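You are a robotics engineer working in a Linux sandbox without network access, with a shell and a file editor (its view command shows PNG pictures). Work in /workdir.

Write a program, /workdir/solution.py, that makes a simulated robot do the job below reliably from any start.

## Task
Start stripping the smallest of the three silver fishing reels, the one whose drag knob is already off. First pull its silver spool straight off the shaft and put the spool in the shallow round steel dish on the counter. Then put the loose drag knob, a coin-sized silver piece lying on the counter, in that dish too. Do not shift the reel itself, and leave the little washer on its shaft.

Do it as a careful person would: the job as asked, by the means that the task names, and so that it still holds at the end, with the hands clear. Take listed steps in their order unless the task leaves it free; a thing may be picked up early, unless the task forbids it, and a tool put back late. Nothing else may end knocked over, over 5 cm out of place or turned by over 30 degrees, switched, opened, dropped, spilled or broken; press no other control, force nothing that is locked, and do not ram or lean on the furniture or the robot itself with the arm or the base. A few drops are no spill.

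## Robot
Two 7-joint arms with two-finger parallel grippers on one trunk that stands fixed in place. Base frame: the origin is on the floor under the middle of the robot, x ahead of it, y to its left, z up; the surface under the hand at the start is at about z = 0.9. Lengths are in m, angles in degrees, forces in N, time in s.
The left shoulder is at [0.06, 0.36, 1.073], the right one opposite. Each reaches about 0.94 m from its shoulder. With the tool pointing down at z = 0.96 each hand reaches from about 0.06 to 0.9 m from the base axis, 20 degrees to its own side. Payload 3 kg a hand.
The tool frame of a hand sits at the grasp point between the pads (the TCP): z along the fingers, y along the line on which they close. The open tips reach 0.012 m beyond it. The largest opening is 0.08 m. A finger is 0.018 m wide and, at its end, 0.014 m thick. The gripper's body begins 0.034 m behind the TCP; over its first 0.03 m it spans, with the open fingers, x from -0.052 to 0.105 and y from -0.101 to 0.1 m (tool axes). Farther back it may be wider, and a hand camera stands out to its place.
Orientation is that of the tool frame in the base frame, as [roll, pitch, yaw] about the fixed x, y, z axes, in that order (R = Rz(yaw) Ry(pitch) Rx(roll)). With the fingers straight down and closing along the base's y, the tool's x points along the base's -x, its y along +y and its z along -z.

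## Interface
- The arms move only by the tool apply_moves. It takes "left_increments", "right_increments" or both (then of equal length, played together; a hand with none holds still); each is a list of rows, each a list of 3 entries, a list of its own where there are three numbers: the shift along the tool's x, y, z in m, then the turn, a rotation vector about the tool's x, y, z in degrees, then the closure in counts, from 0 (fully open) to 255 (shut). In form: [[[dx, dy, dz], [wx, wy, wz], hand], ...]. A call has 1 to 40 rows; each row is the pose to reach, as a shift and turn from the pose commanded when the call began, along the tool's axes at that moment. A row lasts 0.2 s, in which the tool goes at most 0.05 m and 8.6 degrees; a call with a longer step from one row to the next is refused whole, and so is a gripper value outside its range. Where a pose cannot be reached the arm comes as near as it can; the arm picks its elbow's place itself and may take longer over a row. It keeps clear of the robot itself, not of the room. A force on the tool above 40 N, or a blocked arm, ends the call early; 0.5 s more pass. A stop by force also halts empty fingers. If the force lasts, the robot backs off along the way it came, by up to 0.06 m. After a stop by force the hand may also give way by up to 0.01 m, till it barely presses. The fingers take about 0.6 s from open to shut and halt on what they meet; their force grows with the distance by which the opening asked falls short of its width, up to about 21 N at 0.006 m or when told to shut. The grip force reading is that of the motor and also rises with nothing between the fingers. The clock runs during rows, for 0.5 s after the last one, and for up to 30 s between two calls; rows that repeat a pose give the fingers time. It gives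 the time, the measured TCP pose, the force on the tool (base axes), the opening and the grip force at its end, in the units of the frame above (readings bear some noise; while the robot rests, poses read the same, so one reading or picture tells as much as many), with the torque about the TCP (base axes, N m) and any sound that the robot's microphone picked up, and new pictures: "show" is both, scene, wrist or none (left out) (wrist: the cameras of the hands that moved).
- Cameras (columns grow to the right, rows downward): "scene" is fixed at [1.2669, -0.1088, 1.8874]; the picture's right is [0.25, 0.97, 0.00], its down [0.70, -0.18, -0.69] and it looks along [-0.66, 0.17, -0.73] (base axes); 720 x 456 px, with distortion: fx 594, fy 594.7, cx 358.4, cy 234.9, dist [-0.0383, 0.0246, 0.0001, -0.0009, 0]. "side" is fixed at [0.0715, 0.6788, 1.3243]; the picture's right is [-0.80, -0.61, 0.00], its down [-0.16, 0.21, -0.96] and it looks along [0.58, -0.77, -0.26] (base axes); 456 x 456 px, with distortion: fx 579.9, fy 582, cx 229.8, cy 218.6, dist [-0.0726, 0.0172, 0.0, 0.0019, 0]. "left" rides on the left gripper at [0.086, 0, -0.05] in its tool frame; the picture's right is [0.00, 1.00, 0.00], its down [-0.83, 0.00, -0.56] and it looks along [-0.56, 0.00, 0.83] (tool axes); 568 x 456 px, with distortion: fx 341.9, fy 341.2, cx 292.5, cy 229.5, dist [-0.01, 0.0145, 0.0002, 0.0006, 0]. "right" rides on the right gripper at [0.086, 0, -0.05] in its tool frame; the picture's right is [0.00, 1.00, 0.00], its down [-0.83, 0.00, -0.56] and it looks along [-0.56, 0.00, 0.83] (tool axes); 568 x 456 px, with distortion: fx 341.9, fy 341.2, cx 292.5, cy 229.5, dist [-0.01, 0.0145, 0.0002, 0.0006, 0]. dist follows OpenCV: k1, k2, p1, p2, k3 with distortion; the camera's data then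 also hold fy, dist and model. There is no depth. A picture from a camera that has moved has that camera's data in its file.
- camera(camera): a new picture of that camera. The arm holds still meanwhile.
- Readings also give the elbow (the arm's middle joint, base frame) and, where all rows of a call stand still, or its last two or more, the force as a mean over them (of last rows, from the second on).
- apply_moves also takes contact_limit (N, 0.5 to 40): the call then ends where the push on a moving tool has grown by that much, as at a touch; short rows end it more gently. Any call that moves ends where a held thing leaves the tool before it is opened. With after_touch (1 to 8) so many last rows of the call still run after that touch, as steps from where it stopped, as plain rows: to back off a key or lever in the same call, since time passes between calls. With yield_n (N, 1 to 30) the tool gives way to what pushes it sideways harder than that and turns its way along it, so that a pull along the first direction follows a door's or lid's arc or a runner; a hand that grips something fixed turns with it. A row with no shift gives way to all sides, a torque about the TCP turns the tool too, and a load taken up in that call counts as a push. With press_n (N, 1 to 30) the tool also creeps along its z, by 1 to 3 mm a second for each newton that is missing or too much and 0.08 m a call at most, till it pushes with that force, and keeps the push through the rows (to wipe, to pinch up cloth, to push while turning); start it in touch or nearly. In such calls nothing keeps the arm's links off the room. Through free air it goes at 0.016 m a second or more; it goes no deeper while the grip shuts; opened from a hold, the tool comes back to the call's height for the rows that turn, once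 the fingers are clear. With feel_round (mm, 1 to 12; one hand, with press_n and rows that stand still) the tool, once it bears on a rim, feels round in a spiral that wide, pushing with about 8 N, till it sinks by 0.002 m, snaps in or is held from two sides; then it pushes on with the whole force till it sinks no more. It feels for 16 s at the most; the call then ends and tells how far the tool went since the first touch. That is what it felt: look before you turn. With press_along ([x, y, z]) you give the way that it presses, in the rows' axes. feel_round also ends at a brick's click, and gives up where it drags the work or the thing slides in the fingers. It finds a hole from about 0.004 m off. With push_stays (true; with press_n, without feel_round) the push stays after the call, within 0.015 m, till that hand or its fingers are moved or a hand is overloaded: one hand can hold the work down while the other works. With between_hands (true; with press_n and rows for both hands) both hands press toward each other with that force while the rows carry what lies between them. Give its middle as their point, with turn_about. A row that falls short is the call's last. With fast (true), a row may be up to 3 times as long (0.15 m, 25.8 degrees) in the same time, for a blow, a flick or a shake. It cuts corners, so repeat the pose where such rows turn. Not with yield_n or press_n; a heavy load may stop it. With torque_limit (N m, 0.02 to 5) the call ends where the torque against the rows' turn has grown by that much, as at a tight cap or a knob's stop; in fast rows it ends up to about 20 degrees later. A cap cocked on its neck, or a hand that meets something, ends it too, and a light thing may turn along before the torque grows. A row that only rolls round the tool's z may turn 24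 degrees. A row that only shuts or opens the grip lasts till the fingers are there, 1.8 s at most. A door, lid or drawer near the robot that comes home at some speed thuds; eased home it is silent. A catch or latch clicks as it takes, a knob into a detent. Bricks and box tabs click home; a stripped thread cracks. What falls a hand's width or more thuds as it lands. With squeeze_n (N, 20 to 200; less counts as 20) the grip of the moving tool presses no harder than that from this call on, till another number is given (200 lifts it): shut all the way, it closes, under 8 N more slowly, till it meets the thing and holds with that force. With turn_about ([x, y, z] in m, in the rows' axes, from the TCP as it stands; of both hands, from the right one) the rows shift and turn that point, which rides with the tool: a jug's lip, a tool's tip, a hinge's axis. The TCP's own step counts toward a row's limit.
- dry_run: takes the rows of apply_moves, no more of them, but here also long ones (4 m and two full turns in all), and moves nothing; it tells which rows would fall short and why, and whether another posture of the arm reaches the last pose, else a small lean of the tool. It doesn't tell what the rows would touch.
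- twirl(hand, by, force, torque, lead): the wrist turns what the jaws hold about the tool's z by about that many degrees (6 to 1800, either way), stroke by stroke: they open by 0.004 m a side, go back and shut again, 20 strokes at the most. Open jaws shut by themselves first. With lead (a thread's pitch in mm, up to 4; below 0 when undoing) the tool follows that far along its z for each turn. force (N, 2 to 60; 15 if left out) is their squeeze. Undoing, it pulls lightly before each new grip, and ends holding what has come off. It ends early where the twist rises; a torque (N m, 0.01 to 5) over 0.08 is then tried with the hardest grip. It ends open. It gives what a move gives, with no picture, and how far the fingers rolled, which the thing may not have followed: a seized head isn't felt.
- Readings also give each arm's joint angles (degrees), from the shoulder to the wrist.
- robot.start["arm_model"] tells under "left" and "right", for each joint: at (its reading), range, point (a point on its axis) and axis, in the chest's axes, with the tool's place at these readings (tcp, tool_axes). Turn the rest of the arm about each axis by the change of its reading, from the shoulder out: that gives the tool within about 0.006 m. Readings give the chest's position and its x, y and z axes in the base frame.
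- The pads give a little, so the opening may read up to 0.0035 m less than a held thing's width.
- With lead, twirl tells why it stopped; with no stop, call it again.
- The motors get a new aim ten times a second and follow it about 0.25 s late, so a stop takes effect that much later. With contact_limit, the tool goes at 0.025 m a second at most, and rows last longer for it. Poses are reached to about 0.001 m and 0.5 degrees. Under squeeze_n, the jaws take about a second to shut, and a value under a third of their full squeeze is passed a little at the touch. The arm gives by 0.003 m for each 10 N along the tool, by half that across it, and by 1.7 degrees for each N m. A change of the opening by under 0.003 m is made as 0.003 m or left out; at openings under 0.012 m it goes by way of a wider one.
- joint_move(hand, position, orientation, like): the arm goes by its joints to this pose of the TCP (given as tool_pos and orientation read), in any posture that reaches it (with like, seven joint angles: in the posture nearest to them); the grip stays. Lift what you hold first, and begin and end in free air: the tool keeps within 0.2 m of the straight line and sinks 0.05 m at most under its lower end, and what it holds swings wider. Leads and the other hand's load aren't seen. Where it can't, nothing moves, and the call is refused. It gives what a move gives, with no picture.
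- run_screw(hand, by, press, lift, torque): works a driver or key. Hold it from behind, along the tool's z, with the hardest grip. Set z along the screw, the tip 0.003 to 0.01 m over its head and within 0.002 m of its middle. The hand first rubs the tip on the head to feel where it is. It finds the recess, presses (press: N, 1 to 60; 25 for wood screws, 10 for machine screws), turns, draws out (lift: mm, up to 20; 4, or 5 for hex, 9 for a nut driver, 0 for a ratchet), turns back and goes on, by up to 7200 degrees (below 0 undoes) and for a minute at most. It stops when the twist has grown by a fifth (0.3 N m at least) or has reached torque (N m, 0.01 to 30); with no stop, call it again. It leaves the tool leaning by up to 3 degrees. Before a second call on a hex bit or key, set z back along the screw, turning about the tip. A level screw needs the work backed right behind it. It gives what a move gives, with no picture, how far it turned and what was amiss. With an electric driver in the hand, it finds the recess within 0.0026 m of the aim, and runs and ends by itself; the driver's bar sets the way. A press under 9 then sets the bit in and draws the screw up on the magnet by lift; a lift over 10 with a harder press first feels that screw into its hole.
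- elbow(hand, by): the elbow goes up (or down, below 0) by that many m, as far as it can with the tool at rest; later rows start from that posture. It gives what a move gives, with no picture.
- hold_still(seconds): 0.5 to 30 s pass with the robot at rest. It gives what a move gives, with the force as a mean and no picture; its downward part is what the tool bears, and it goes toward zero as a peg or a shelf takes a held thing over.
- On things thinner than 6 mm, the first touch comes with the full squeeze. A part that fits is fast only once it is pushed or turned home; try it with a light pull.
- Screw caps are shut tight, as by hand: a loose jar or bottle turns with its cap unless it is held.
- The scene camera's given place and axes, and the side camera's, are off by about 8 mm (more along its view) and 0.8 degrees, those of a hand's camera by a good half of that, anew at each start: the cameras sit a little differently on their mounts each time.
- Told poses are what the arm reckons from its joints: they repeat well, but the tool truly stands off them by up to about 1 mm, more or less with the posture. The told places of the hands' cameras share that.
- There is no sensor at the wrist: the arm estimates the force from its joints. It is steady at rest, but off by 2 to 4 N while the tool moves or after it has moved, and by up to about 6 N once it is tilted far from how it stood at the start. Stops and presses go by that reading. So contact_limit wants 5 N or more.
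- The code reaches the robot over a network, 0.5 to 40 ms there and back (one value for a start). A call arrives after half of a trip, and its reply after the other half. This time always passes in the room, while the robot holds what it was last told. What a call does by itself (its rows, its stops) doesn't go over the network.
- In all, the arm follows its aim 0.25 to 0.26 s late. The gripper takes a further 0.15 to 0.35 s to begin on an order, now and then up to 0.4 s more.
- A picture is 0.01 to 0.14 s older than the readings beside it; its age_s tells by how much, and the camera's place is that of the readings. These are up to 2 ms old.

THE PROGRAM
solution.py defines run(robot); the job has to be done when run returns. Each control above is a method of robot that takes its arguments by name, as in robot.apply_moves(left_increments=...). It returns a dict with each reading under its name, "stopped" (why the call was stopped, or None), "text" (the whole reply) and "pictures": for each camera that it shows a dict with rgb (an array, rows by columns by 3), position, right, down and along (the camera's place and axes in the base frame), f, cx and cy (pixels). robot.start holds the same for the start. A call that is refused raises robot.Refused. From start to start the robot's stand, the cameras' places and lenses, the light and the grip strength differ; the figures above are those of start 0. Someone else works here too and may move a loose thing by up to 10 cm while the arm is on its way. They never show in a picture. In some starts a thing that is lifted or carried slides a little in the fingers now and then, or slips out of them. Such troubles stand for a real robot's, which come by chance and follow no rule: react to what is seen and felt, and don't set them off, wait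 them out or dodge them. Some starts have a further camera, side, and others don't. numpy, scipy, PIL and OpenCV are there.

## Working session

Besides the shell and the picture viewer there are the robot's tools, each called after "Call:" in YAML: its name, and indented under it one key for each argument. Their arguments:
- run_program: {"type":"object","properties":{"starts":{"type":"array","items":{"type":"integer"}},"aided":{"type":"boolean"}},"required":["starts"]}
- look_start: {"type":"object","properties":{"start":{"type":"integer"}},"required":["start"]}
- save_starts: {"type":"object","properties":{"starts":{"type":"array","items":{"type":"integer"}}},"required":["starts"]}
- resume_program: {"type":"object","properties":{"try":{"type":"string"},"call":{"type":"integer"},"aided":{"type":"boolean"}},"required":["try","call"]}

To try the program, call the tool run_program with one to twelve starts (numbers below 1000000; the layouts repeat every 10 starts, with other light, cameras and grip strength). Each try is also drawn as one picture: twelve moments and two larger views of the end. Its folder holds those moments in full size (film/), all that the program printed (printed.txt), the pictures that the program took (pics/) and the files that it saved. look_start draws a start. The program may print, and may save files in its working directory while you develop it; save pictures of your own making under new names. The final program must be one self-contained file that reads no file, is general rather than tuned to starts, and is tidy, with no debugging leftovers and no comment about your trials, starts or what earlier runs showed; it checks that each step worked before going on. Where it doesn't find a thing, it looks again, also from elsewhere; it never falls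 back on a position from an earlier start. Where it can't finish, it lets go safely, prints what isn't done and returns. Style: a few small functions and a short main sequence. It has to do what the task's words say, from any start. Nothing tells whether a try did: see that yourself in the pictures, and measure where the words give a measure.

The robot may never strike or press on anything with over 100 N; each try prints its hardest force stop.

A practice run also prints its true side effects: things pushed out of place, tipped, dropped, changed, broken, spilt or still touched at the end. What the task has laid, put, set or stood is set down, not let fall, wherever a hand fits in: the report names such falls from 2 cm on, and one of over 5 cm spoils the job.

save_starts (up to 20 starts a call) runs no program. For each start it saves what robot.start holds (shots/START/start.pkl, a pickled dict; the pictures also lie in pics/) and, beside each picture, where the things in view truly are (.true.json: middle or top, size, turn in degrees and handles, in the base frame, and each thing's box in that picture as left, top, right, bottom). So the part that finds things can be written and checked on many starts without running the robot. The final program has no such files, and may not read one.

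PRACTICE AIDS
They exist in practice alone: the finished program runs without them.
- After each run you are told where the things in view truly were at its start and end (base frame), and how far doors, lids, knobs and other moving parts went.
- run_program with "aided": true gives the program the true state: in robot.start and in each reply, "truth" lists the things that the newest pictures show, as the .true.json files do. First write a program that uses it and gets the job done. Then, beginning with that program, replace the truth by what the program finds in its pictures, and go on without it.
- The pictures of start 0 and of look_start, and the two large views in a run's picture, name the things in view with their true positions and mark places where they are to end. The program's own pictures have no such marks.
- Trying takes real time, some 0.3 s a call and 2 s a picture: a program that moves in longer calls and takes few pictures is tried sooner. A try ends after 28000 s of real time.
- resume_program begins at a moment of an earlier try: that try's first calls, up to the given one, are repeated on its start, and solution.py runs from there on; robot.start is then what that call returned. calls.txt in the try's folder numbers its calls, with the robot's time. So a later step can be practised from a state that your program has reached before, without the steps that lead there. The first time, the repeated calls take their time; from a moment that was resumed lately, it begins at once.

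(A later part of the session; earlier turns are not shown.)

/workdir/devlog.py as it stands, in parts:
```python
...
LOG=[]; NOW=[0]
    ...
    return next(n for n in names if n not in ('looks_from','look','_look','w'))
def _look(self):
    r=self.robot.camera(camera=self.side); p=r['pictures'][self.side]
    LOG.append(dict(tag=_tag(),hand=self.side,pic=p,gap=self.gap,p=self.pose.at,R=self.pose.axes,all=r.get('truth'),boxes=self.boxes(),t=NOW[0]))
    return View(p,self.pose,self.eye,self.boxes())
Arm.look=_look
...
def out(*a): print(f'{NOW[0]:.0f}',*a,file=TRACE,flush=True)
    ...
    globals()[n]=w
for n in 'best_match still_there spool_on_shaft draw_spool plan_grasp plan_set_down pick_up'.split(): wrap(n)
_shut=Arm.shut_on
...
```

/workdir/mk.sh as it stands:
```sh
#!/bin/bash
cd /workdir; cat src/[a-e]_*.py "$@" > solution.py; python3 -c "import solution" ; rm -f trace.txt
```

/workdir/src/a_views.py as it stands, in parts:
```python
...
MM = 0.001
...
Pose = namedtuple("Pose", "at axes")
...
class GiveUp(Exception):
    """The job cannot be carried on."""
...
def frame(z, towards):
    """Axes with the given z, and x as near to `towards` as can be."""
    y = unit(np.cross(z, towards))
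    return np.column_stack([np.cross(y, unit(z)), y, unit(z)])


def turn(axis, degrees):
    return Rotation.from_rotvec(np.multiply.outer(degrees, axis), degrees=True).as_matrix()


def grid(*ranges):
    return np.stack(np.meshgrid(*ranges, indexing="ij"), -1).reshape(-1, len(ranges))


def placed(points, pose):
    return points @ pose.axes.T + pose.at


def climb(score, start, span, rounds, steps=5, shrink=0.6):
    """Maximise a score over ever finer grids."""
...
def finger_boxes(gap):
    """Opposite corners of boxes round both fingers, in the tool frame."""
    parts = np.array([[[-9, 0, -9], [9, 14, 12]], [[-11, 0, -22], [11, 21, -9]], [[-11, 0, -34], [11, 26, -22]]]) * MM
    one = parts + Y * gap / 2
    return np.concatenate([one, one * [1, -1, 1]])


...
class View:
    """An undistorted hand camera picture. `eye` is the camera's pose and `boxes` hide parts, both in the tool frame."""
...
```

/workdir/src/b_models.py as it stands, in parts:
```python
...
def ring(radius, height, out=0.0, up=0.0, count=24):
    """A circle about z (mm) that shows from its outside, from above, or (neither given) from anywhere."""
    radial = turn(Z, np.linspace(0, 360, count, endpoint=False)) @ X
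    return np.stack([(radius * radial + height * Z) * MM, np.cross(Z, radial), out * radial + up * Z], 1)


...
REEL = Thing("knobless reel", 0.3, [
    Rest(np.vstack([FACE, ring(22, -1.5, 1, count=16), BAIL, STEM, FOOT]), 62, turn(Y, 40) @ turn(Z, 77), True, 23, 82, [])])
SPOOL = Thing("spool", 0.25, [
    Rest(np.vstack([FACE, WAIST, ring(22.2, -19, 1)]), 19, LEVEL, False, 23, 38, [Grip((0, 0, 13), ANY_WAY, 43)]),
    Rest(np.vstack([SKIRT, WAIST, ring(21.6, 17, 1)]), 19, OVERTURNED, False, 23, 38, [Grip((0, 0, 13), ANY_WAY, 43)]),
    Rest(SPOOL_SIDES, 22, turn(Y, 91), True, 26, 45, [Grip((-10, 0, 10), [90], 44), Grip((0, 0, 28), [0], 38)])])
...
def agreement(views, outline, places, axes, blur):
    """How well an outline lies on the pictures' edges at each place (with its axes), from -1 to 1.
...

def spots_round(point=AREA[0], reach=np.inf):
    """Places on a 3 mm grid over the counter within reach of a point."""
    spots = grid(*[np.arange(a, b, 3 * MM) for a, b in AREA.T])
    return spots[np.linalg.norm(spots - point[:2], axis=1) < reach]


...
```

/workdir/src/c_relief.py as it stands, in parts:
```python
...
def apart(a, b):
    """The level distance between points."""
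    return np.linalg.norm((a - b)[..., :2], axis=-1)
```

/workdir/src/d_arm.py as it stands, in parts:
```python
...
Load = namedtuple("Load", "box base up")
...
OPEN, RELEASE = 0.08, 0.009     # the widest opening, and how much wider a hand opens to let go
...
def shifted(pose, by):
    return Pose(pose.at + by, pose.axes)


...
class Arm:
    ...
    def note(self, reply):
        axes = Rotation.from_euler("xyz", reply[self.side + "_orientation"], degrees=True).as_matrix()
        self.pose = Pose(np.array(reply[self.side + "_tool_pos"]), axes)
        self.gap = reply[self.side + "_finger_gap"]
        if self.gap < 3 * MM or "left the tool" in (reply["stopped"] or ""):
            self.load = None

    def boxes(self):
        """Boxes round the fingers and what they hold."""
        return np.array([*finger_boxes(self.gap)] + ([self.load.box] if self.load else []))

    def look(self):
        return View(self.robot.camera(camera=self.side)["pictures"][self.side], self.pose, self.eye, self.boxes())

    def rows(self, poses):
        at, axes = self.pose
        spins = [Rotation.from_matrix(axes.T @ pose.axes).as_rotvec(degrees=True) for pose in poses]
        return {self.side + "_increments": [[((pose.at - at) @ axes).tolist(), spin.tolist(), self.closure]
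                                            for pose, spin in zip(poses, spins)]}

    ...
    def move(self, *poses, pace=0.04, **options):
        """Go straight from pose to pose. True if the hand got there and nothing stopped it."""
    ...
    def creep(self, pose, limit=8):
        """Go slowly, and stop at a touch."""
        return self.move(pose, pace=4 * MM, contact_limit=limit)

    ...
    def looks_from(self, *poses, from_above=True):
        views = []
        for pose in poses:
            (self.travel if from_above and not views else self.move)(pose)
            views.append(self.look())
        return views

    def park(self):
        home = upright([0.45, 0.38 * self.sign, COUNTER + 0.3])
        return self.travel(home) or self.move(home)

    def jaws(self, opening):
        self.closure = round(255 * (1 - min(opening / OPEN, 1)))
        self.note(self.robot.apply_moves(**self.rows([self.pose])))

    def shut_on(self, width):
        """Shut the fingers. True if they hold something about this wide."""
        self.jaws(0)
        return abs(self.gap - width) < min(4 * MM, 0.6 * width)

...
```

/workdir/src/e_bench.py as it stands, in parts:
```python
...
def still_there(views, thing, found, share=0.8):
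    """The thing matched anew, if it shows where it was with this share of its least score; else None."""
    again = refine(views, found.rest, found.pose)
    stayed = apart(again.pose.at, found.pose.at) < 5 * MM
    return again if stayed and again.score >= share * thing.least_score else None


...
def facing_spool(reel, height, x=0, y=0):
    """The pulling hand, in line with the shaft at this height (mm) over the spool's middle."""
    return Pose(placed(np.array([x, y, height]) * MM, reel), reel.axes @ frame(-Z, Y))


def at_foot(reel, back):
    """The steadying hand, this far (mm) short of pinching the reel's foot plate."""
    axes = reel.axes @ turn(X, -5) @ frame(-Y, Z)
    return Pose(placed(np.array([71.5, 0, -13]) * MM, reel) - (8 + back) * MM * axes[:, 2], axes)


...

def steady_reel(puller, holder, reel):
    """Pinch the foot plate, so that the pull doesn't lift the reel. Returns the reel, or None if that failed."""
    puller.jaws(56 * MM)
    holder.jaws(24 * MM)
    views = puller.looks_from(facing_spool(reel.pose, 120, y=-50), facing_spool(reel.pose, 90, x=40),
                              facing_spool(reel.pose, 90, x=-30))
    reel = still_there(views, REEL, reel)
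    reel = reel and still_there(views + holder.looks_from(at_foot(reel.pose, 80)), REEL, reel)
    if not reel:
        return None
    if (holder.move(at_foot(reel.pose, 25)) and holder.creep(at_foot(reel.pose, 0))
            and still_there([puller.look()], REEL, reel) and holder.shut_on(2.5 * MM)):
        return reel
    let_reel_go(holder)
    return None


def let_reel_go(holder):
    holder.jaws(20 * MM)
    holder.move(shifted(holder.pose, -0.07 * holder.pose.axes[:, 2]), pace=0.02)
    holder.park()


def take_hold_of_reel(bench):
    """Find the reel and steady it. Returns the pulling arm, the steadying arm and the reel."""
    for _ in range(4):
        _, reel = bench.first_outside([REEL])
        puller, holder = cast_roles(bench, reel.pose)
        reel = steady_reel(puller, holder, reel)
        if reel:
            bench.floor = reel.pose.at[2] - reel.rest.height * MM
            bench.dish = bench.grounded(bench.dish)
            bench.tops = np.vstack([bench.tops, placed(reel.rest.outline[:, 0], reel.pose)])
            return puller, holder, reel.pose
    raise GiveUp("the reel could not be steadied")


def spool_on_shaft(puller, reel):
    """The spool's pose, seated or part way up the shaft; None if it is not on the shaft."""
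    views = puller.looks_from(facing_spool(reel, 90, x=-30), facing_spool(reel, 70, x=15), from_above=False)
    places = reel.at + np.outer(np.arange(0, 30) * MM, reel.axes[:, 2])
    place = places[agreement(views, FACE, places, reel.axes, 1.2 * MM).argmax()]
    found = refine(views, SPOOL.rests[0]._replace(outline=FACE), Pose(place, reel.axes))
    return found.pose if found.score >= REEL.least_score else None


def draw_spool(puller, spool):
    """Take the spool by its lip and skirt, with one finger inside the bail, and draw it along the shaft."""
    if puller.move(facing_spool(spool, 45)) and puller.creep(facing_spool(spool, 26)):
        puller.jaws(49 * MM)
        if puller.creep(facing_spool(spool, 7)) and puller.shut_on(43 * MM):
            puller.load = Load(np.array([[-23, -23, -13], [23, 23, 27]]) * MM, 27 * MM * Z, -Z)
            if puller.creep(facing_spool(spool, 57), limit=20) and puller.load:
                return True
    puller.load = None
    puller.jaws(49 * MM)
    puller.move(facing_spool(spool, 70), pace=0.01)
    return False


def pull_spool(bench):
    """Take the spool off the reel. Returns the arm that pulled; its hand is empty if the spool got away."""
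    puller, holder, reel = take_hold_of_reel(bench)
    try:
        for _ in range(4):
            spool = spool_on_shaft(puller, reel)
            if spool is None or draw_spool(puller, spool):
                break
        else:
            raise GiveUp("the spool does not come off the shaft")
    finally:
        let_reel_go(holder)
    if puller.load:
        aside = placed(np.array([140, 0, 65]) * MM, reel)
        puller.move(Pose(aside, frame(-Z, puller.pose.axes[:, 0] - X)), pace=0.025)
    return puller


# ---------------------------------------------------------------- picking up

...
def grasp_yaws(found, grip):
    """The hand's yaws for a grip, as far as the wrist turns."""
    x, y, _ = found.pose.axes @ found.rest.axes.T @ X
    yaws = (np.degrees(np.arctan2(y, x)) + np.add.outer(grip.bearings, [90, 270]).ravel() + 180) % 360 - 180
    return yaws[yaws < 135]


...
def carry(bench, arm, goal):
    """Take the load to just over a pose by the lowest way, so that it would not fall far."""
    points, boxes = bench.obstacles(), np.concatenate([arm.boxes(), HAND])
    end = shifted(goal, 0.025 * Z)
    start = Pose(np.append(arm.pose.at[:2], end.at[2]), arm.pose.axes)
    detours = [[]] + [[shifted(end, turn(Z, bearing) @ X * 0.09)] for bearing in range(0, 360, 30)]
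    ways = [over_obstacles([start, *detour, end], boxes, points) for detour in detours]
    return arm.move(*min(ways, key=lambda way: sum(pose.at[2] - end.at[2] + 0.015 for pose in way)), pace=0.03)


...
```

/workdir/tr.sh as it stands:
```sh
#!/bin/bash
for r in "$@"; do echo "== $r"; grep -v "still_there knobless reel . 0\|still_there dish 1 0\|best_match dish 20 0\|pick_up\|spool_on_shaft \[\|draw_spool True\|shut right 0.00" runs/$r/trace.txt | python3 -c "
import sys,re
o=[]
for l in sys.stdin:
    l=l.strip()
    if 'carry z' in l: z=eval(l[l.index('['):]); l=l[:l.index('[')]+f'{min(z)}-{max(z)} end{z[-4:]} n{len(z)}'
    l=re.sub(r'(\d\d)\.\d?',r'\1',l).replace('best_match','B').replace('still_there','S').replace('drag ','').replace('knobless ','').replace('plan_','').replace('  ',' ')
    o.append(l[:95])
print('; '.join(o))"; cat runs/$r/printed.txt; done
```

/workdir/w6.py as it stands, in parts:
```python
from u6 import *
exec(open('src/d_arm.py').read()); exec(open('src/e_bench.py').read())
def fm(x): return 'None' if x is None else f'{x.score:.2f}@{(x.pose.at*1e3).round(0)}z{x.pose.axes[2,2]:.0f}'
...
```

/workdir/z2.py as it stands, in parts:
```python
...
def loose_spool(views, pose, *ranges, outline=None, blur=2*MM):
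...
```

View /workdir/v/a.png

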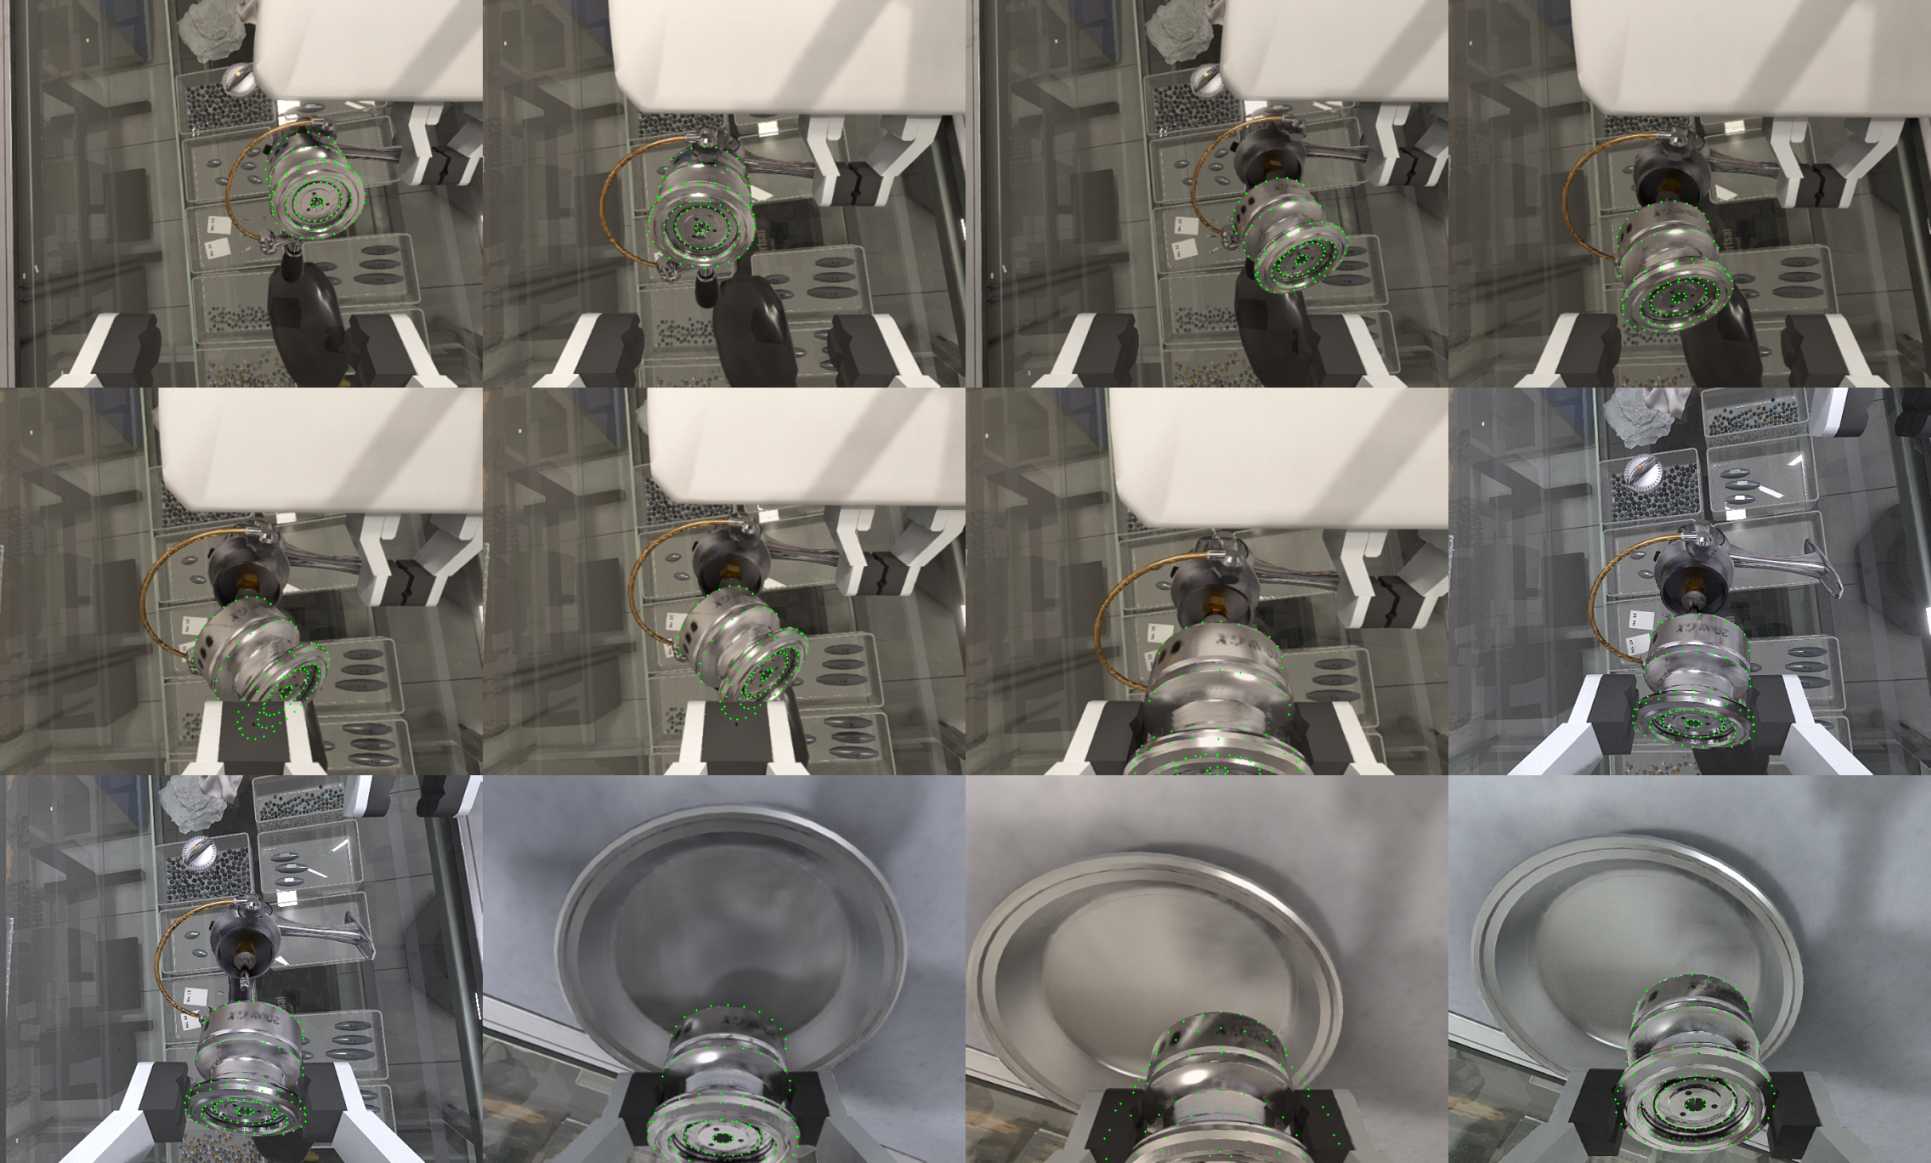

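```bash
cd /workdir && python3 - <<'E'
import re
def sub(f,a,b):
    s=open(f).read(); assert s.count(a)==1,(f,a,s.count(a)); open(f,'w').write(s.replace(a,b))
sub('src/b_models.py','''def spots_round(''','''def loose_spool(views, pose, *ranges):
    """The spool's pose, or None, among shifts (x, y, z in mm) and tilts (about x, y) from a pose."""
    def moved(steps):
        return placed(steps[..., :3] * MM, pose), pose.axes @ turn(steps[..., 3:] @ [X, Y], 1)

    def polished(step):
        for blur, share in ((1.2 * MM, 1), (0.5 * MM, 0.25)):
            step, score = climb(lambda s: agreement(views, outline, *moved(s), blur),
                                step, np.array([2, 2, 2, 5, 5]) * share, rounds=5, steps=3, shrink=0.75)
        return score, step

    outline, steps = SPOOL.rests[0].outline, grid(*ranges)
    scores = np.concatenate([agreement(views, outline[::2], *moved(part), 2 * MM) for part in np.array_split(steps, 50)])
    score, step = max(map(polished, steps[np.argsort(scores)[-6:]]), key=lambda match: match[0])
    return Pose(*moved(step)) if score > 0.38 else None


def spots_round(''')
s=open('src/e_bench.py').read()
a=s.index('def steady_reel'); b=s.index('def take_hold_of_reel')
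s=s[:a]+'''def steady_reel(puller, holder, reel):
    """Pinch the foot plate, so that the pull doesn't lift the reel. Returns the reel, or None if that failed."""
    puller.jaws(56 * MM)
    holder.jaws(24 * MM)
    views = puller.looks_from(facing_spool(reel.pose, 120, y=-50), facing_spool(reel.pose, 90, x=40),
                              facing_spool(reel.pose, 90, x=-30))
    reel = still_there(views, REEL, reel)
    reel = reel and still_there(views + holder.looks_from(at_foot(reel.pose, 80)), REEL, reel)
    if not reel:
        return None
    pinched = (holder.move(at_foot(reel.pose, 25)) and holder.creep(at_foot(reel.pose, 0))
               and still_there([puller.look()], REEL, reel) and holder.shut_on(2.5 * MM))
    reel = pinched and still_there([puller.look()], REEL, reel)
    if not reel:
        let_reel_go(holder)
    return reel


def let_reel_go(holder):
    if holder.closure:
        holder.jaws(20 * MM)
        holder.move(shifted(holder.pose, -0.07 * holder.pose.axes[:, 2]), pace=0.02)
        holder.park()
        holder.jaws(OPEN)


'''+s[b:]
a=s.index('def spool_on_shaft'); b=s.index('# ---------------------------------------------------------------- picking up')
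s=s[:a]+'''def spool_on_shaft(puller, reel):
    """Where to aim at the spool, whether it sits on the shaft or hangs on its tip; None if it does neither."""
    puller.jaws(56 * MM)
    views = puller.looks_from(facing_spool(reel, 90, x=-30), facing_spool(reel, 75, x=15), from_above=False)
    spool = loose_spool(views, reel, range(-20, 21, 4), range(-32, 5, 4), range(0, 41, 4),
                        range(-10, 41, 10), range(-50, 51, 10))
    return spool and Pose(spool.at, turn(Z, bearing(spool.axes[:, 2]) - bearing(reel.axes[:, 2])) @ reel.axes)


def spool_load(spool, hand):
    """The spool, in this pose, as the load of a hand."""
    held = Pose((spool.at - hand.at) @ hand.axes, hand.axes.T @ spool.axes)
    rims = placed(np.vstack([ring(23, 20), ring(23, -20)])[:, 0], held)
    return Load(np.array([rims.min(0), rims.max(0)]), placed(-20 * MM * Z, held), held.axes[:, 2])


def draw_spool(puller, spool, reel):
    """Take the spool by its lip and skirt, with one finger inside the bail, and draw it along the shaft."""
    if puller.move(facing_spool(spool, 45)) and puller.creep(facing_spool(spool, 26)):
        puller.jaws(49 * MM)
        if puller.creep(facing_spool(spool, 7)) and puller.shut_on(43 * MM):
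            puller.load = spool_load(spool, facing_spool(spool, 7))
            if puller.creep(facing_spool(reel, 57), limit=20) and puller.load:
                return True
    puller.load = None
    puller.jaws(49 * MM)
    puller.move(shifted(puller.pose, -0.03 * puller.pose.axes[:, 2]), facing_spool(reel, 85), pace=0.01)
    return False


def take_aside(puller, reel):
    """Bring the spool well clear of the shaft, then upright beside the reel, and see if it slid. False if it is lost."""
    if puller.creep(facing_spool(reel, 78)) and puller.load:
        aside = placed(np.array([140, 0, 65]) * MM, reel)
        puller.move(Pose(aside, frame(-Z, puller.pose.axes[:, 0] - X)), pace=0.025)
    if puller.load:
        gripped = Pose(placed(7 * MM * Z, puller.pose), puller.pose.axes @ frame(-Z, Y))
        seen = loose_spool([puller.look(hide_load=False)], gripped, [0], range(-24, 9, 4), range(-24, 5, 4),
                           range(-60, 61, 10), [0])
        puller.load = spool_load(seen or gripped, puller.pose)
    return bool(puller.load)


def pull_spool(bench):
    """Take the spool off the reel. Returns the arm that pulled; its hand is empty if the spool fell elsewhere."""
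    puller, holder, reel = take_hold_of_reel(bench)
    try:
        for _ in range(6):
            spool = spool_on_shaft(puller, reel)
            if not spool:
                return puller
            if apart(spool.at, reel.at) > 12 * MM:
                let_reel_go(holder)
            if draw_spool(puller, spool, reel):
                let_reel_go(holder)
                if take_aside(puller, reel):
                    return puller
        raise GiveUp("the spool does not come off the shaft")
    finally:
        let_reel_go(holder)


'''+s[b:]
s=s.replace('''    x, y, _ = found.pose.axes @ found.rest.axes.T @ X
    yaws = (np.degrees(np.arctan2(y, x)) + np.add''','''    yaws = (bearing(found.pose.axes @ found.rest.axes.T @ X) + np.add''')
s=s.replace('[[shifted(end, turn(Z, bearing) @ X * 0.09)] for bearing in range(0, 360, 30)]','[[shifted(end, way)] for way in ring(90, 0, count=12)[:, 0]]')
open('src/e_bench.py','w').write(s)
sub('src/a_views.py','''def grid(''','''def bearing(v):
    return np.degrees(np.arctan2(v[1], v[0]))


def grid(''')
sub('src/d_arm.py','''    def look(self):
        return View(self.robot.camera(camera=self.side)["pictures"][self.side], self.pose, self.eye, self.boxes())''',
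'''    def look(self, hide_load=True):
        picture = self.robot.camera(camera=self.side)["pictures"][self.side]
        return View(picture, self.pose, self.eye, self.boxes() if hide_load else finger_boxes(self.gap))''')
sub('src/d_arm.py','''        self.note(self.robot.apply_moves(**self.rows([self.pose])))
''','''        for _ in range(2):
            reply = self.robot.apply_moves(**self.rows([self.pose]))
            self.note(reply)
            if not reply["stopped"]:
                break
''')
sub('devlog.py','def _look(self):','def _look(self,hide_load=True):')
sub('devlog.py','''    return View(p,self.pose,self.eye,self.boxes())''','''    if not hide_load: LOG[-1]['boxes']=finger_boxes(self.gap)
    return View(p,self.pose,self.eye,LOG[-1]['boxes'])''')
sub('devlog.py',"spool_on_shaft draw_spool","spool_on_shaft draw_spool take_aside")
open('devlog.py','a').write('''
_sl=spool_load
def spool_load(s,h):
    r=_sl(s,h); out('load',(r.base*1e3).round(0),r.up.round(2)); return r
''')
E
cat >> devlog.py <<'E'
E
./mk.sh devlog.py; grep -n "def take_aside" -A12 solution.py | head -20
```

```text
734:def take_aside(puller, reel):
735-    """Bring the spool well clear of the shaft, then upright beside the reel, and see if it slid. False if it is lost."""
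736-    if puller.creep(facing_spool(reel, 78)) and puller.load:
737-        aside = placed(np.array([140, 0, 65]) * MM, reel)
738-        puller.move(Pose(aside, frame(-Z, puller.pose.axes[:, 0] - X)), pace=0.025)
739-    if puller.load:
740-        gripped = Pose(placed(7 * MM * Z, puller.pose), puller.pose.axes @ frame(-Z, Y))
741-        seen = loose_spool([puller.look(hide_load=False)], gripped, [0], range(-24, 9, 4), range(-24, 5, 4),
742-                           range(-60, 61, 10), [0])
743-        puller.load = spool_load(seen or gripped, puller.pose)
744-    return bool(puller.load)
745-
746-
```

Call:
run_program:
  starts: [0,4,7,3]
  aided: true

```text
start 0: the program ran to its end; ended at 493 s after 393 calls; force stops 1, the hardest at 40 N; side effects: none; picture: runs/021_start0/film.png
truly, at the start (base frame, m): small silver reel middle [0.644, 0.064, 0.938], turned -103.0 degrees; small silver reel spool middle [0.672, 0.08, 0.962], turned -103.0 degrees; parts dish middle [0.423, -0.1, 0.911], turned -90.0 degrees; small silver reel drag knob middle [0.707, -0.015, 0.906], turned -90.0 degrees; large silver reel drag knob middle [0.727, -0.316, 1.005], turned -115.0 degrees; medium silver reel drag knob middle [0.723, -0.181, 0.99], turned -129.0 degrees; large silver reel bail middle [0.698, -0.34, 0.996], turned to -0.0 degrees (shut 0.0, open 118.0); medium silver reel bail middle [0.738, -0.208, 0.979], turned to -0.0 degrees (shut 0.0, open 118.0); medium silver reel spool middle [0.716, -0.196, 0.97], turned -129.0 degrees; large silver reel spool middle [0.725, -0.335, 0.982], turned -115.0 degrees; bronze reel bail middle [0.651, 0.348, 1.0], turned to -0.0 degrees (shut 0.0, open 118.0); bronze reel drag knob middle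 [0.628, 0.377, 1.002], turned -93.0 degrees; medium silver reel rotor middle [0.711, -0.209, 0.953], turned to -0.0 degrees (shut 0.0, open 360.0); bronze reel spool middle [0.632, 0.359, 0.98], turned -93.0 degrees; medium silver reel anti-reverse switch middle [0.722, -0.235, 0.939], turned to -22.0 degrees (shut -22.0, open 22.0); large silver reel rotor middle [0.723, -0.352, 0.962], turned to 0.0 degrees (shut 0.0, open 360.0)
truly, at the end (base frame, m): small silver reel middle [0.642, 0.062, 0.938], turned -107.0 degrees; small silver reel spool middle [0.405, -0.113, 0.923], turned -157.0 degrees; parts dish middle [0.424, -0.1, 0.911], turned -90.0 degrees; small silver reel drag knob middle [0.445, -0.089, 0.91], turned -157.0 degrees; bronze reel drag knob middle [0.628, 0.377, 1.002], turned -93.0 degrees; bronze reel spool middle [0.632, 0.359, 0.98], turned -93.0 degrees; bronze reel bail middle [0.651, 0.348, 1.0], turned to -0.0 degrees (shut 0.0, open 118.0); bronze reel rotor middle [0.636, 0.344, 0.96], turned to -0.0 degrees (shut 0.0, open 360.0); large silver reel bail middle [0.698, -0.34, 0.996], turned to -0.0 degrees (shut 0.0, open 118.0); bronze reel middle [0.598, 0.332, 0.949], turned -93.0 degrees; bronze reel crank middle [0.638, 0.366, 0.917], turned to -0.0 degrees (shut 0.0, open 360.0); bronze reel grip middle [0.641, 0.421, 0.917], turned to 0.0 degrees (shut 0.0, open 360.0); large silver reel drag knob middle [0.727, -0.316, 1.005], turned -115.0 degrees; crumpled tissue middle [0.615, -0.273, 0.912], its own corners [[0.636, -0.202, 0.911], [0.681, -0.221, 0.914], [0.589, -0.338, 0.9], [0.569, -0.344, 0.91]], 20% lying open; large silver reel spool middle [0.725, -0.335, 0.982], turned -115.0 degrees; large silver reel rotor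 middle [0.723, -0.352, 0.962], turned to 0.0 degrees (shut 0.0, open 360.0)
truly, parts that move: large silver reel bail turns from 0 (shut) to 118 (open) degrees: -0 at the start, -0 to -0 on the way, -0 at the end; medium silver reel bail turns from 0 (shut) to 118 (open) degrees: -0 at the start, -0 to -0 on the way, -0 at the end; bronze reel bail turns from 0 (shut) to 118 (open) degrees: -0 at the start, -0 to -0 on the way, -0 at the end; medium silver reel rotor turns from 0 (shut) to 360 (open) degrees: -0 at the start, -0 to -0 on the way, -0 at the end; medium silver reel anti-reverse switch turns from -22 (shut) to 22 (open) degrees: -22 at the start, -22 to -22 on the way, -22 at the end; large silver reel rotor turns from 0 (shut) to 360 (open) degrees: 0 at the start, 0 to 0 on the way, 0 at the end; bronze reel rotor turns from 0 (shut) to 360 (open) degrees: -0 at the start, -0 to -0 on the way, -0 at the end; bronze reel anti-reverse switch turns from -22 (shut) to 22 (open) degrees: -22 at the start, -22 to -22 on the way, -22 at the end

start 4: the program ran to its end; ended at 310 s after 208 calls; force stops 0; side effects: none; picture: runs/021_start4/film.png
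truly, at the start (base frame, m): small silver reel middle [0.694, 0.114, 0.938], turned -103.0 degrees; small silver reel spool middle [0.722, 0.131, 0.962], turned -103.0 degrees; parts dish middle [0.473, -0.05, 0.911], turned -90.0 degrees; small silver reel drag knob middle [0.757, 0.035, 0.906], turned -90.0 degrees; medium silver reel drag knob middle [0.773, -0.131, 0.99], turned -129.0 degrees; crumpled tissue middle [0.665, -0.222, 0.912], its own corners [[0.686, -0.151, 0.911], [0.731, -0.171, 0.914], [0.639, -0.288, 0.9], [0.619, -0.294, 0.91]], 20% lying open; medium silver reel spool middle [0.766, -0.146, 0.97], turned -129.0 degrees; large silver reel bail middle [0.748, -0.29, 0.996], turned to -0.0 degrees (shut 0.0, open 118.0); medium silver reel rotor middle [0.761, -0.159, 0.953], turned to -0.0 degrees (shut 0.0, open 360.0); large silver reel drag knob middle [0.777, -0.266, 1.005], turned -115.0 degrees; medium silver reel bail middle [0.788, -0.158, 0.979], turned to -0.0 degrees (shut 0.0, open 118.0); bronze reel bail middle [0.701, 0.398, 1.0], turned to -0.0 degrees (shut 0.0, open 118.0); bronze reel drag knob middle [0.678, 0.428, 1.002], turned -93.0 degrees; medium silver reel middle [0.73, -0.149, 0.943], turned -129.0 degrees; bronze reel spool middle [0.682, 0.41, 0.98], turned -93.0 degrees; large silver reel spool middle [0.775, -0.285, 0.982], turned -115.0 degrees
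truly, at the end (base frame, m): small silver reel middle [0.693, 0.113, 0.938], turned -105.0 degrees; small silver reel spool middle [0.492, -0.04, 0.923], turned -157.0 degrees; parts dish middle [0.474, -0.05, 0.911], turned -89.0 degrees; small silver reel drag knob middle [0.453, -0.062, 0.91], turned -135.0 degrees; bronze reel drag knob middle [0.678, 0.428, 1.002], turned -93.0 degrees; bronze reel spool middle [0.682, 0.41, 0.98], turned -93.0 degrees; bronze reel bail middle [0.701, 0.398, 1.0], turned to -0.0 degrees (shut 0.0, open 118.0); bronze reel rotor middle [0.686, 0.394, 0.96], turned to -0.0 degrees (shut 0.0, open 360.0); bronze reel middle [0.648, 0.382, 0.949], turned -93.0 degrees; bronze reel anti-reverse switch middle [0.714, 0.378, 0.944], turned to -22.0 degrees (shut -22.0, open 22.0); bronze reel crank middle [0.688, 0.417, 0.917], turned to -0.0 degrees (shut 0.0, open 360.0); large silver reel bail middle [0.748, -0.29, 0.996], turned to -0.0 degrees (shut 0.0, open 118.0); bronze reel grip middle [0.691, 0.471, 0.917], turned to 0.0 degrees (shut 0.0, open 360.0); crumpled tissue middle [0.665, -0.222, 0.912], its own corners [[0.686, -0.151, 0.911], [0.731, -0.171, 0.914], [0.639, -0.288, 0.9], [0.619, -0.294, 0.91]], 20% lying open; pen middle [0.71, -0.41, 0.904], turned -145.0 degrees; large silver reel drag knob middle [0.777, -0.266, 1.005], turned -115.0 degrees
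truly, parts that move: large silver reel bail turns from 0 (shut) to 118 (open) degrees: -0 at the start, -0 to -0 on the way, -0 at the end; medium silver reel rotor turns from 0 (shut) to 360 (open) degrees: -0 at the start, -0 to -0 on the way, -0 at the end; medium silver reel bail turns from 0 (shut) to 118 (open) degrees: -0 at the start, -0 to -0 on the way, -0 at the end; bronze reel bail turns from 0 (shut) to 118 (open) degrees: -0 at the start, -0 to -0 on the way, -0 at the end; bronze reel rotor turns from 0 (shut) to 360 (open) degrees: -0 at the start, -0 to -0 on the way, -0 at the end; bronze reel anti-reverse switch turns from -22 (shut) to 22 (open) degrees: -22 at the start, -22 to -22 on the way, -22 at the end; bronze reel crank turns from 0 (shut) to 360 (open) degrees: -0 at the start, -0 to -0 on the way, -0 at the end; bronze reel grip turns from 0 (shut) to 360 (open) degrees: 0 at the start, 0 to 0 on the way, 0 at the end

start 7: the program ran to its end; ended at 313 s after 209 calls; force stops 0; side effects: none; picture: runs/021_start7/film.png
truly, at the start (base frame, m): small silver reel middle [0.694, 0.114, 0.938], turned -103.0 degrees; small silver reel spool middle [0.722, 0.13, 0.962], turned -103.0 degrees; parts dish middle [0.473, -0.05, 0.911], turned -90.0 degrees; small silver reel drag knob middle [0.757, 0.035, 0.906], turned -90.0 degrees; bronze reel bail middle [0.701, 0.398, 1.0], turned to -0.0 degrees (shut 0.0, open 118.0); bronze reel drag knob middle [0.678, 0.427, 1.002], turned -93.0 degrees; bronze reel spool middle [0.682, 0.409, 0.98], turned -93.0 degrees; small silver reel bail middle [0.741, 0.142, 0.959], turned to -0.0 degrees (shut 0.0, open 118.0); bronze reel rotor middle [0.686, 0.394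, 0.96], turned to -0.0 degrees (shut 0.0, open 360.0); small silver reel rotor middle [0.723, 0.118, 0.946], turned to -0.0 degrees (shut 0.0, open 360.0); bronze reel middle [0.648, 0.382, 0.949], turned -93.0 degrees; bronze reel anti-reverse switch middle [0.714, 0.377, 0.944], turned to -22.0 degrees (shut -22.0, open 22.0); small silver reel grip middle [0.737, 0.176, 0.913], turned to 0.0 degrees (shut 0.0, open 360.0); small silver reel crank middle [0.728, 0.135, 0.913], turned to -0.0 degrees (shut 0.0, open 360.0); small silver reel anti-reverse switch middle [0.742, 0.102, 0.934], turned to -22.0 degrees (shut -22.0, open 22.0); bronze reel crank middle [0.688, 0.416, 0.917], turned to -0.0 degrees (shut 0.0, open 360.0)
truly, at the end (base frame, m): small silver reel middle [0.692, 0.113, 0.938], turned -105.0 degrees; small silver reel spool middle [0.459, -0.062, 0.923], turned -150.0 degrees; parts dish middle [0.474, -0.052, 0.911], turned -90.0 degrees; small silver reel drag knob middle [0.495, -0.039, 0.91], turned -151.0 degrees; bronze reel drag knob middle [0.678, 0.427, 1.002], turned -93.0 degrees; bronze reel spool middle [0.682, 0.409, 0.98], turned -93.0 degrees; bronze reel bail middle [0.701, 0.398, 1.0], turned to -0.0 degrees (shut 0.0, open 118.0); bronze reel rotor middle [0.686, 0.394, 0.96], turned to -0.0 degrees (shut 0.0, open 360.0); bronze reel middle [0.648, 0.382, 0.949], turned -93.0 degrees; bronze reel anti-reverse switch middle [0.714, 0.377, 0.944], turned to -22.0 degrees (shut -22.0, open 22.0); large silver reel bail middle [0.748, -0.29, 0.996], turned to -0.0 degrees (shut 0.0, open 118.0); bronze reel crank middle [0.688, 0.416, 0.917], turned to -0.0 degrees (shut 0.0, open 360.0); bronze reel grip middle [0.691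, 0.471, 0.917], turned to 0.0 degrees (shut 0.0, open 360.0); crumpled tissue middle [0.665, -0.223, 0.912], its own corners [[0.686, -0.152, 0.911], [0.731, -0.171, 0.914], [0.639, -0.289, 0.9], [0.619, -0.294, 0.91]], 20% lying open; pen middle [0.71, -0.41, 0.904], turned -145.0 degrees; large silver reel drag knob middle [0.777, -0.266, 1.005], turned -115.0 degrees
truly, parts that move: bronze reel bail turns from 0 (shut) to 118 (open) degrees: -0 at the start, -0 to -0 on the way, -0 at the end; small silver reel bail turns from 0 (shut) to 118 (open) degrees: -0 at the start, -0 to -0 on the way, -0 at the end; bronze reel rotor turns from 0 (shut) to 360 (open) degrees: -0 at the start, -0 to -0 on the way, -0 at the end; small silver reel rotor turns from 0 (shut) to 360 (open) degrees: -0 at the start, -3.3 to -0 on the way, -3.2 at the end; bronze reel anti-reverse switch turns from -22 (shut) to 22 (open) degrees: -22 at the start, -22 to -22 on the way, -22 at the end; small silver reel grip turns from 0 (shut) to 360 (open) degrees: 0 at the start, 0 to 9.6 on the way, 8.8 at the end; small silver reel crank turns from 0 (shut) to 360 (open) degrees: -0 at the start, -0.6 to -0 on the way, -0.6 at the end; small silver reel anti-reverse switch turns from -22 (shut) to 22 (open) degrees: -22 at the start, -22 to -22 on the way, -22 at the end

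start 3: the program ran to its end; ended at 318 s after 207 calls; force stops 0; side effects: none; picture: runs/021_start3/film.png
truly, at the start (base frame, m): small silver reel middle [0.644, 0.064, 0.938], turned -103.0 degrees; small silver reel spool middle [0.672, 0.081, 0.962], turned -103.0 degrees; parts dish middle [0.423, -0.1, 0.911], turned -90.0 degrees; small silver reel drag knob middle [0.707, -0.015, 0.906], turned -90.0 degrees; bronze reel bail middle [0.651, 0.348, 1.0], turned to -0.0 degrees (shut 0.0, open 118.0); bronze reel drag knob middle [0.628, 0.378, 1.002], turned -93.0 degrees; bronze reel spool middle [0.632, 0.36, 0.98], turned -93.0 degrees; bronze reel rotor middle [0.636, 0.344, 0.96], turned to -0.0 degrees (shut 0.0, open 360.0); bronze reel anti-reverse switch middle [0.664, 0.328, 0.944], turned to -22.0 degrees (shut -22.0, open 22.0); bronze reel middle [0.598, 0.332, 0.949], turned -93.0 degrees; bronze reel crank middle [0.638, 0.367, 0.917], turned to -0.0 degrees (shut 0.0, open 360.0); small silver reel bail middle [0.691, 0.093, 0.959], turned to -0.0 degrees (shut 0.0, open 118.0); bronze reel grip middle [0.641, 0.421, 0.917], turned to 0.0 degrees (shut 0.0, open 360.0); small silver reel grip middle [0.687, 0.127, 0.913], turned to 0.0 degrees (shut 0.0, open 360.0); small silver reel rotor middle [0.673, 0.068, 0.946], turned to -0.0 degrees (shut 0.0, open 360.0); small silver reel crank middle [0.678, 0.085, 0.913], turned to -0.0 degrees (shut 0.0, open 360.0)
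truly, at the end (base frame, m): small silver reel middle [0.642, 0.063, 0.938], turned -105.0 degrees; small silver reel spool middle [0.404, -0.11, 0.923], turned -140.0 degrees; parts dish middle [0.424, -0.099, 0.911], turned -90.0 degrees; small silver reel drag knob middle [0.445, -0.087, 0.91], turned -150.0 degrees; bronze reel drag knob middle [0.628, 0.378, 1.002], turned -93.0 degrees; bronze reel spool middle [0.632, 0.36, 0.98], turned -93.0 degrees; bronze reel bail middle [0.651, 0.348, 1.0], turned to -0.0 degrees (shut 0.0, open 118.0); bronze reel rotor middle [0.636, 0.344, 0.96], turned to -0.0 degrees (shut 0.0, open 360.0); large silver reel bail middle [0.698, -0.34, 0.996], turned to -0.0 degrees (shut 0.0, open 118.0); bronze reel middle [0.598, 0.332, 0.949], turned -93.0 degrees; bronze reel anti-reverse switch middle [0.664, 0.328, 0.944], turned to -22.0 degrees (shut -22.0, open 22.0); bronze reel crank middle [0.638, 0.367, 0.917], turned to -0.0 degrees (shut 0.0, open 360.0); bronze reel grip middle [0.641, 0.421, 0.917], turned to 0.0 degrees (shut 0.0, open 360.0); large silver reel drag knob middle [0.727, -0.316, 1.005], turned -115.0 degrees; crumpled tissue middle [0.615, -0.272, 0.912], its own corners [[0.636, -0.201, 0.911], [0.681, -0.221, 0.914], [0.589, -0.338, 0.9], [0.569, -0.344, 0.91]], 20% lying open; large silver reel spool middle [0.725, -0.335, 0.982], turned -115.0 degrees
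truly, parts that move: bronze reel bail turns from 0 (shut) to 118 (open) degrees: -0 at the start, -0 to -0 on the way, -0 at the end; bronze reel rotor turns from 0 (shut) to 360 (open) degrees: -0 at the start, -0 to -0 on the way, -0 at the end; bronze reel anti-reverse switch turns from -22 (shut) to 22 (open) degrees: -22 at the start, -22 to -22 on the way, -22 at the end; bronze reel crank turns from 0 (shut) to 360 (open) degrees: -0 at the start, -0 to -0 on the way, -0 at the end; small silver reel bail turns from 0 (shut) to 118 (open) degrees: -0 at the start, -0 to -0 on the way, -0 at the end; bronze reel grip turns from 0 (shut) to 360 (open) degrees: 0 at the start, 0 to 0 on the way, 0 at the end; small silver reel grip turns from 0 (shut) to 360 (open) degrees: 0 at the start, -12.3 to 9.5 on the way, -10.7 at the end; small silver reel rotor turns from 0 (shut) to 360 (open) degrees: -0 at the start, -3.3 to 0.1 on the way, -3.3 at the end
```

```bash
cd /workdir; ./tr.sh 021_start0 021_start4 021_start7 021_start3
```

```text
== 021_start0
47 B reel 20 0.43@[671 81 958]az94; 98 shut left 0.0435 [669 84 966]y78; 98 load [ 0. -0. 27] [-0. 0. -1.]; 113 load [-3. 1. 29] [-0.07 -0.01 -1. ]; 113 take_aside True; 113 set_down [ 400 -114 933]y33; 118 carry z 958-962 end[962, 958, 958, 958] n16; 124 touch [ 401 -114 931]y33; 172 B spool 20 0.56@[ 405 -113 919]z1; 172 B knob 20 0.51@[709 -14 896]z1; 172 grasp right w27 100 0; 210 S knob 3 0.34@[707 -13 898]z1; 215 touch [707 -14 912]y100; 215 S knob 1 0.26@[710 -12 900 ]z1; 216 shut right 0.0 [707 -14 912]y100; 217 STOP stopped in row 1 (right hand): the force on the tool passed its limit [707 -14 912]y10; 267 B spool 20 0.55@[ 405 -112 920]z1; 267 B knob 20 0.59@[758 17 897]z1; 267 grasp left w27 -180 -12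; 306 short left [ 731  17 1061]y-180 [ 761  17 1060 ]y-180; 306 short left [ 738  18 1039]y-180 [761 17 963 ]y-180; 306 S knob 3 0.38@[756 14 901]z1; 310 short left [ 748  22 1008]y-179 [ 450 380 1200]y-0; 357 B spool 20 0.55@[ 404 -114  919]z1; 357 B knob 20 0.57@[757 16 895]z1; 357 grasp left w27 110 -12; 395 S knob 3 0.47@[755  14 900]z1; 400 touch [756 11 913]y110; 400 S knob 1 0.56@[755 14 900 ]z1; 402 shut left 0.0248 [756 11 913]y110; 402 set_down [441 -91 917 ]y35; 406 carry z 942-942 end[942, 942, 942, 942] n19; 406 S dish 1 None 0.43@[ 422 -100 900 ]z1; 406 B dish 1 0.43@[ 422 -100 900 ]z1; 411 touch [441 -91 919]y35; 460 B spool 20 0.56@[ 405 -113 920]z1; 460 B knob 20 0.54@[446 -88 899]z1
== 021_start4
48 B reel 20 0.47@[721 130 961]az94; 98 shut left 0.0429 [720 135 967 ]y77; 98 load [ 0. 0. 27] [-0. 0. -1.]; 114 load [ 0. 0. 27] [ 0. -0. -1.]; 114 take_aside True; 114 set_down [491 -39 931]y33; 119 carry z 956-956 end[956, 956, 956, 956] n14; 119 S dish 1 None 0.41@[473 -49 900]z1; 119 B dish 1 0.42@[473 -49 900]z1; 124 touch [492 -39 932 ]y33; 172 B spool 20 0.53@[490 -39 923]z1; 172 B knob 20 0.62@[756 35 899]z1; 172 grasp left w27 80 0; 210 S knob 3 0.39@[757 34 901 ]z1; 215 touch [758 34 912]y80; 215 S knob 1 0.42@[757 34 900]z1; 216 shut left 0.0268 [757  34 912]y80; 216 set_down [452 -61 916]y35; 222 carry z 941-941 end[941, 941, 941, 941] n22; 227 touch [452 -61 916 ]y35; 277 B spool 20 0.51@[491 -39 923 ]z1; 277 B knob 20 0.59@[452 -61 903]z1
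== 021_start7
49 B reel 20 0.44@[721 131 959]az94; 100 shut left 0.0427 [719 134 965]y78; 100 load [ 0. 0. 27] [-0. 0. -1.]; 116 load [ 5. 2. 27] [-0.04 -0.08 -1. ]; 116 take_aside True; 116 set_down [458 -57 930]y34; 121 carry z 955-959 end[959, 959, 955, 955] n15; 126 touch [458 -57 931]y33; 178 B spool 20 0.53@[458 -59 920]z1; 178 B knob 20 0.64@[759  36 897]z1; 178 grasp left w27 90 0; 216 S knob 3 0.46@[756 35 899 ]z1; 221 touch [756 35 912]y90; 221 S knob 1 0.44@[756 35 899]z1; 222 shut left 0.0262 [756 35 912]y90; 222 set_down [494 -36 915]y30; 226 carry z 940-940 end[940, 940, 940, 940] n15; 232 touch [494 -37 916]y30; 282 B spool 20 0.52@[459 -60 920]z1; 282 B knob 20 0.54@[496 -37 900]z1
== 021_start3
51 B reel 20 0.43@[671 82 959]az94; 102 shut left 0.0435 [670  85 966]y76; 102 load [ 0. -0. 27] [-0. 0. -1.]; 118 load [ 3. 1. 29] [-0.  -0.04 -1. ]; 118 take_aside True; 118 set_down [ 407 -107 932]y33; 123 carry z 957-961 end[961, 961, 957, 957] n15; 129 touch [ 406 -107 932]y33; 179 B spool 20 0.47@[ 402 -110 920]z1; 179 B knob 20 0.56@[707 -14 897]z1; 179 grasp right w27 90 0; 217 S knob 3 0.57@[707 -16 901]z1; 222 touch [707 -15 912]y90; 222 S knob 1 0.45@[707 -15 899]z1; 224 shut right 0.0262 [707 -15 912]y90; 224 set_down [443 -87 915]y30; 228 carry z 940-940 end[940, 940, 940, 940] n15; 233 touch [445 -87 916]y30; 285 B spool 20 0.44@[ 402 -109 921]z1; 285 B knob 20 0.49@[445 -86 900]z1
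```

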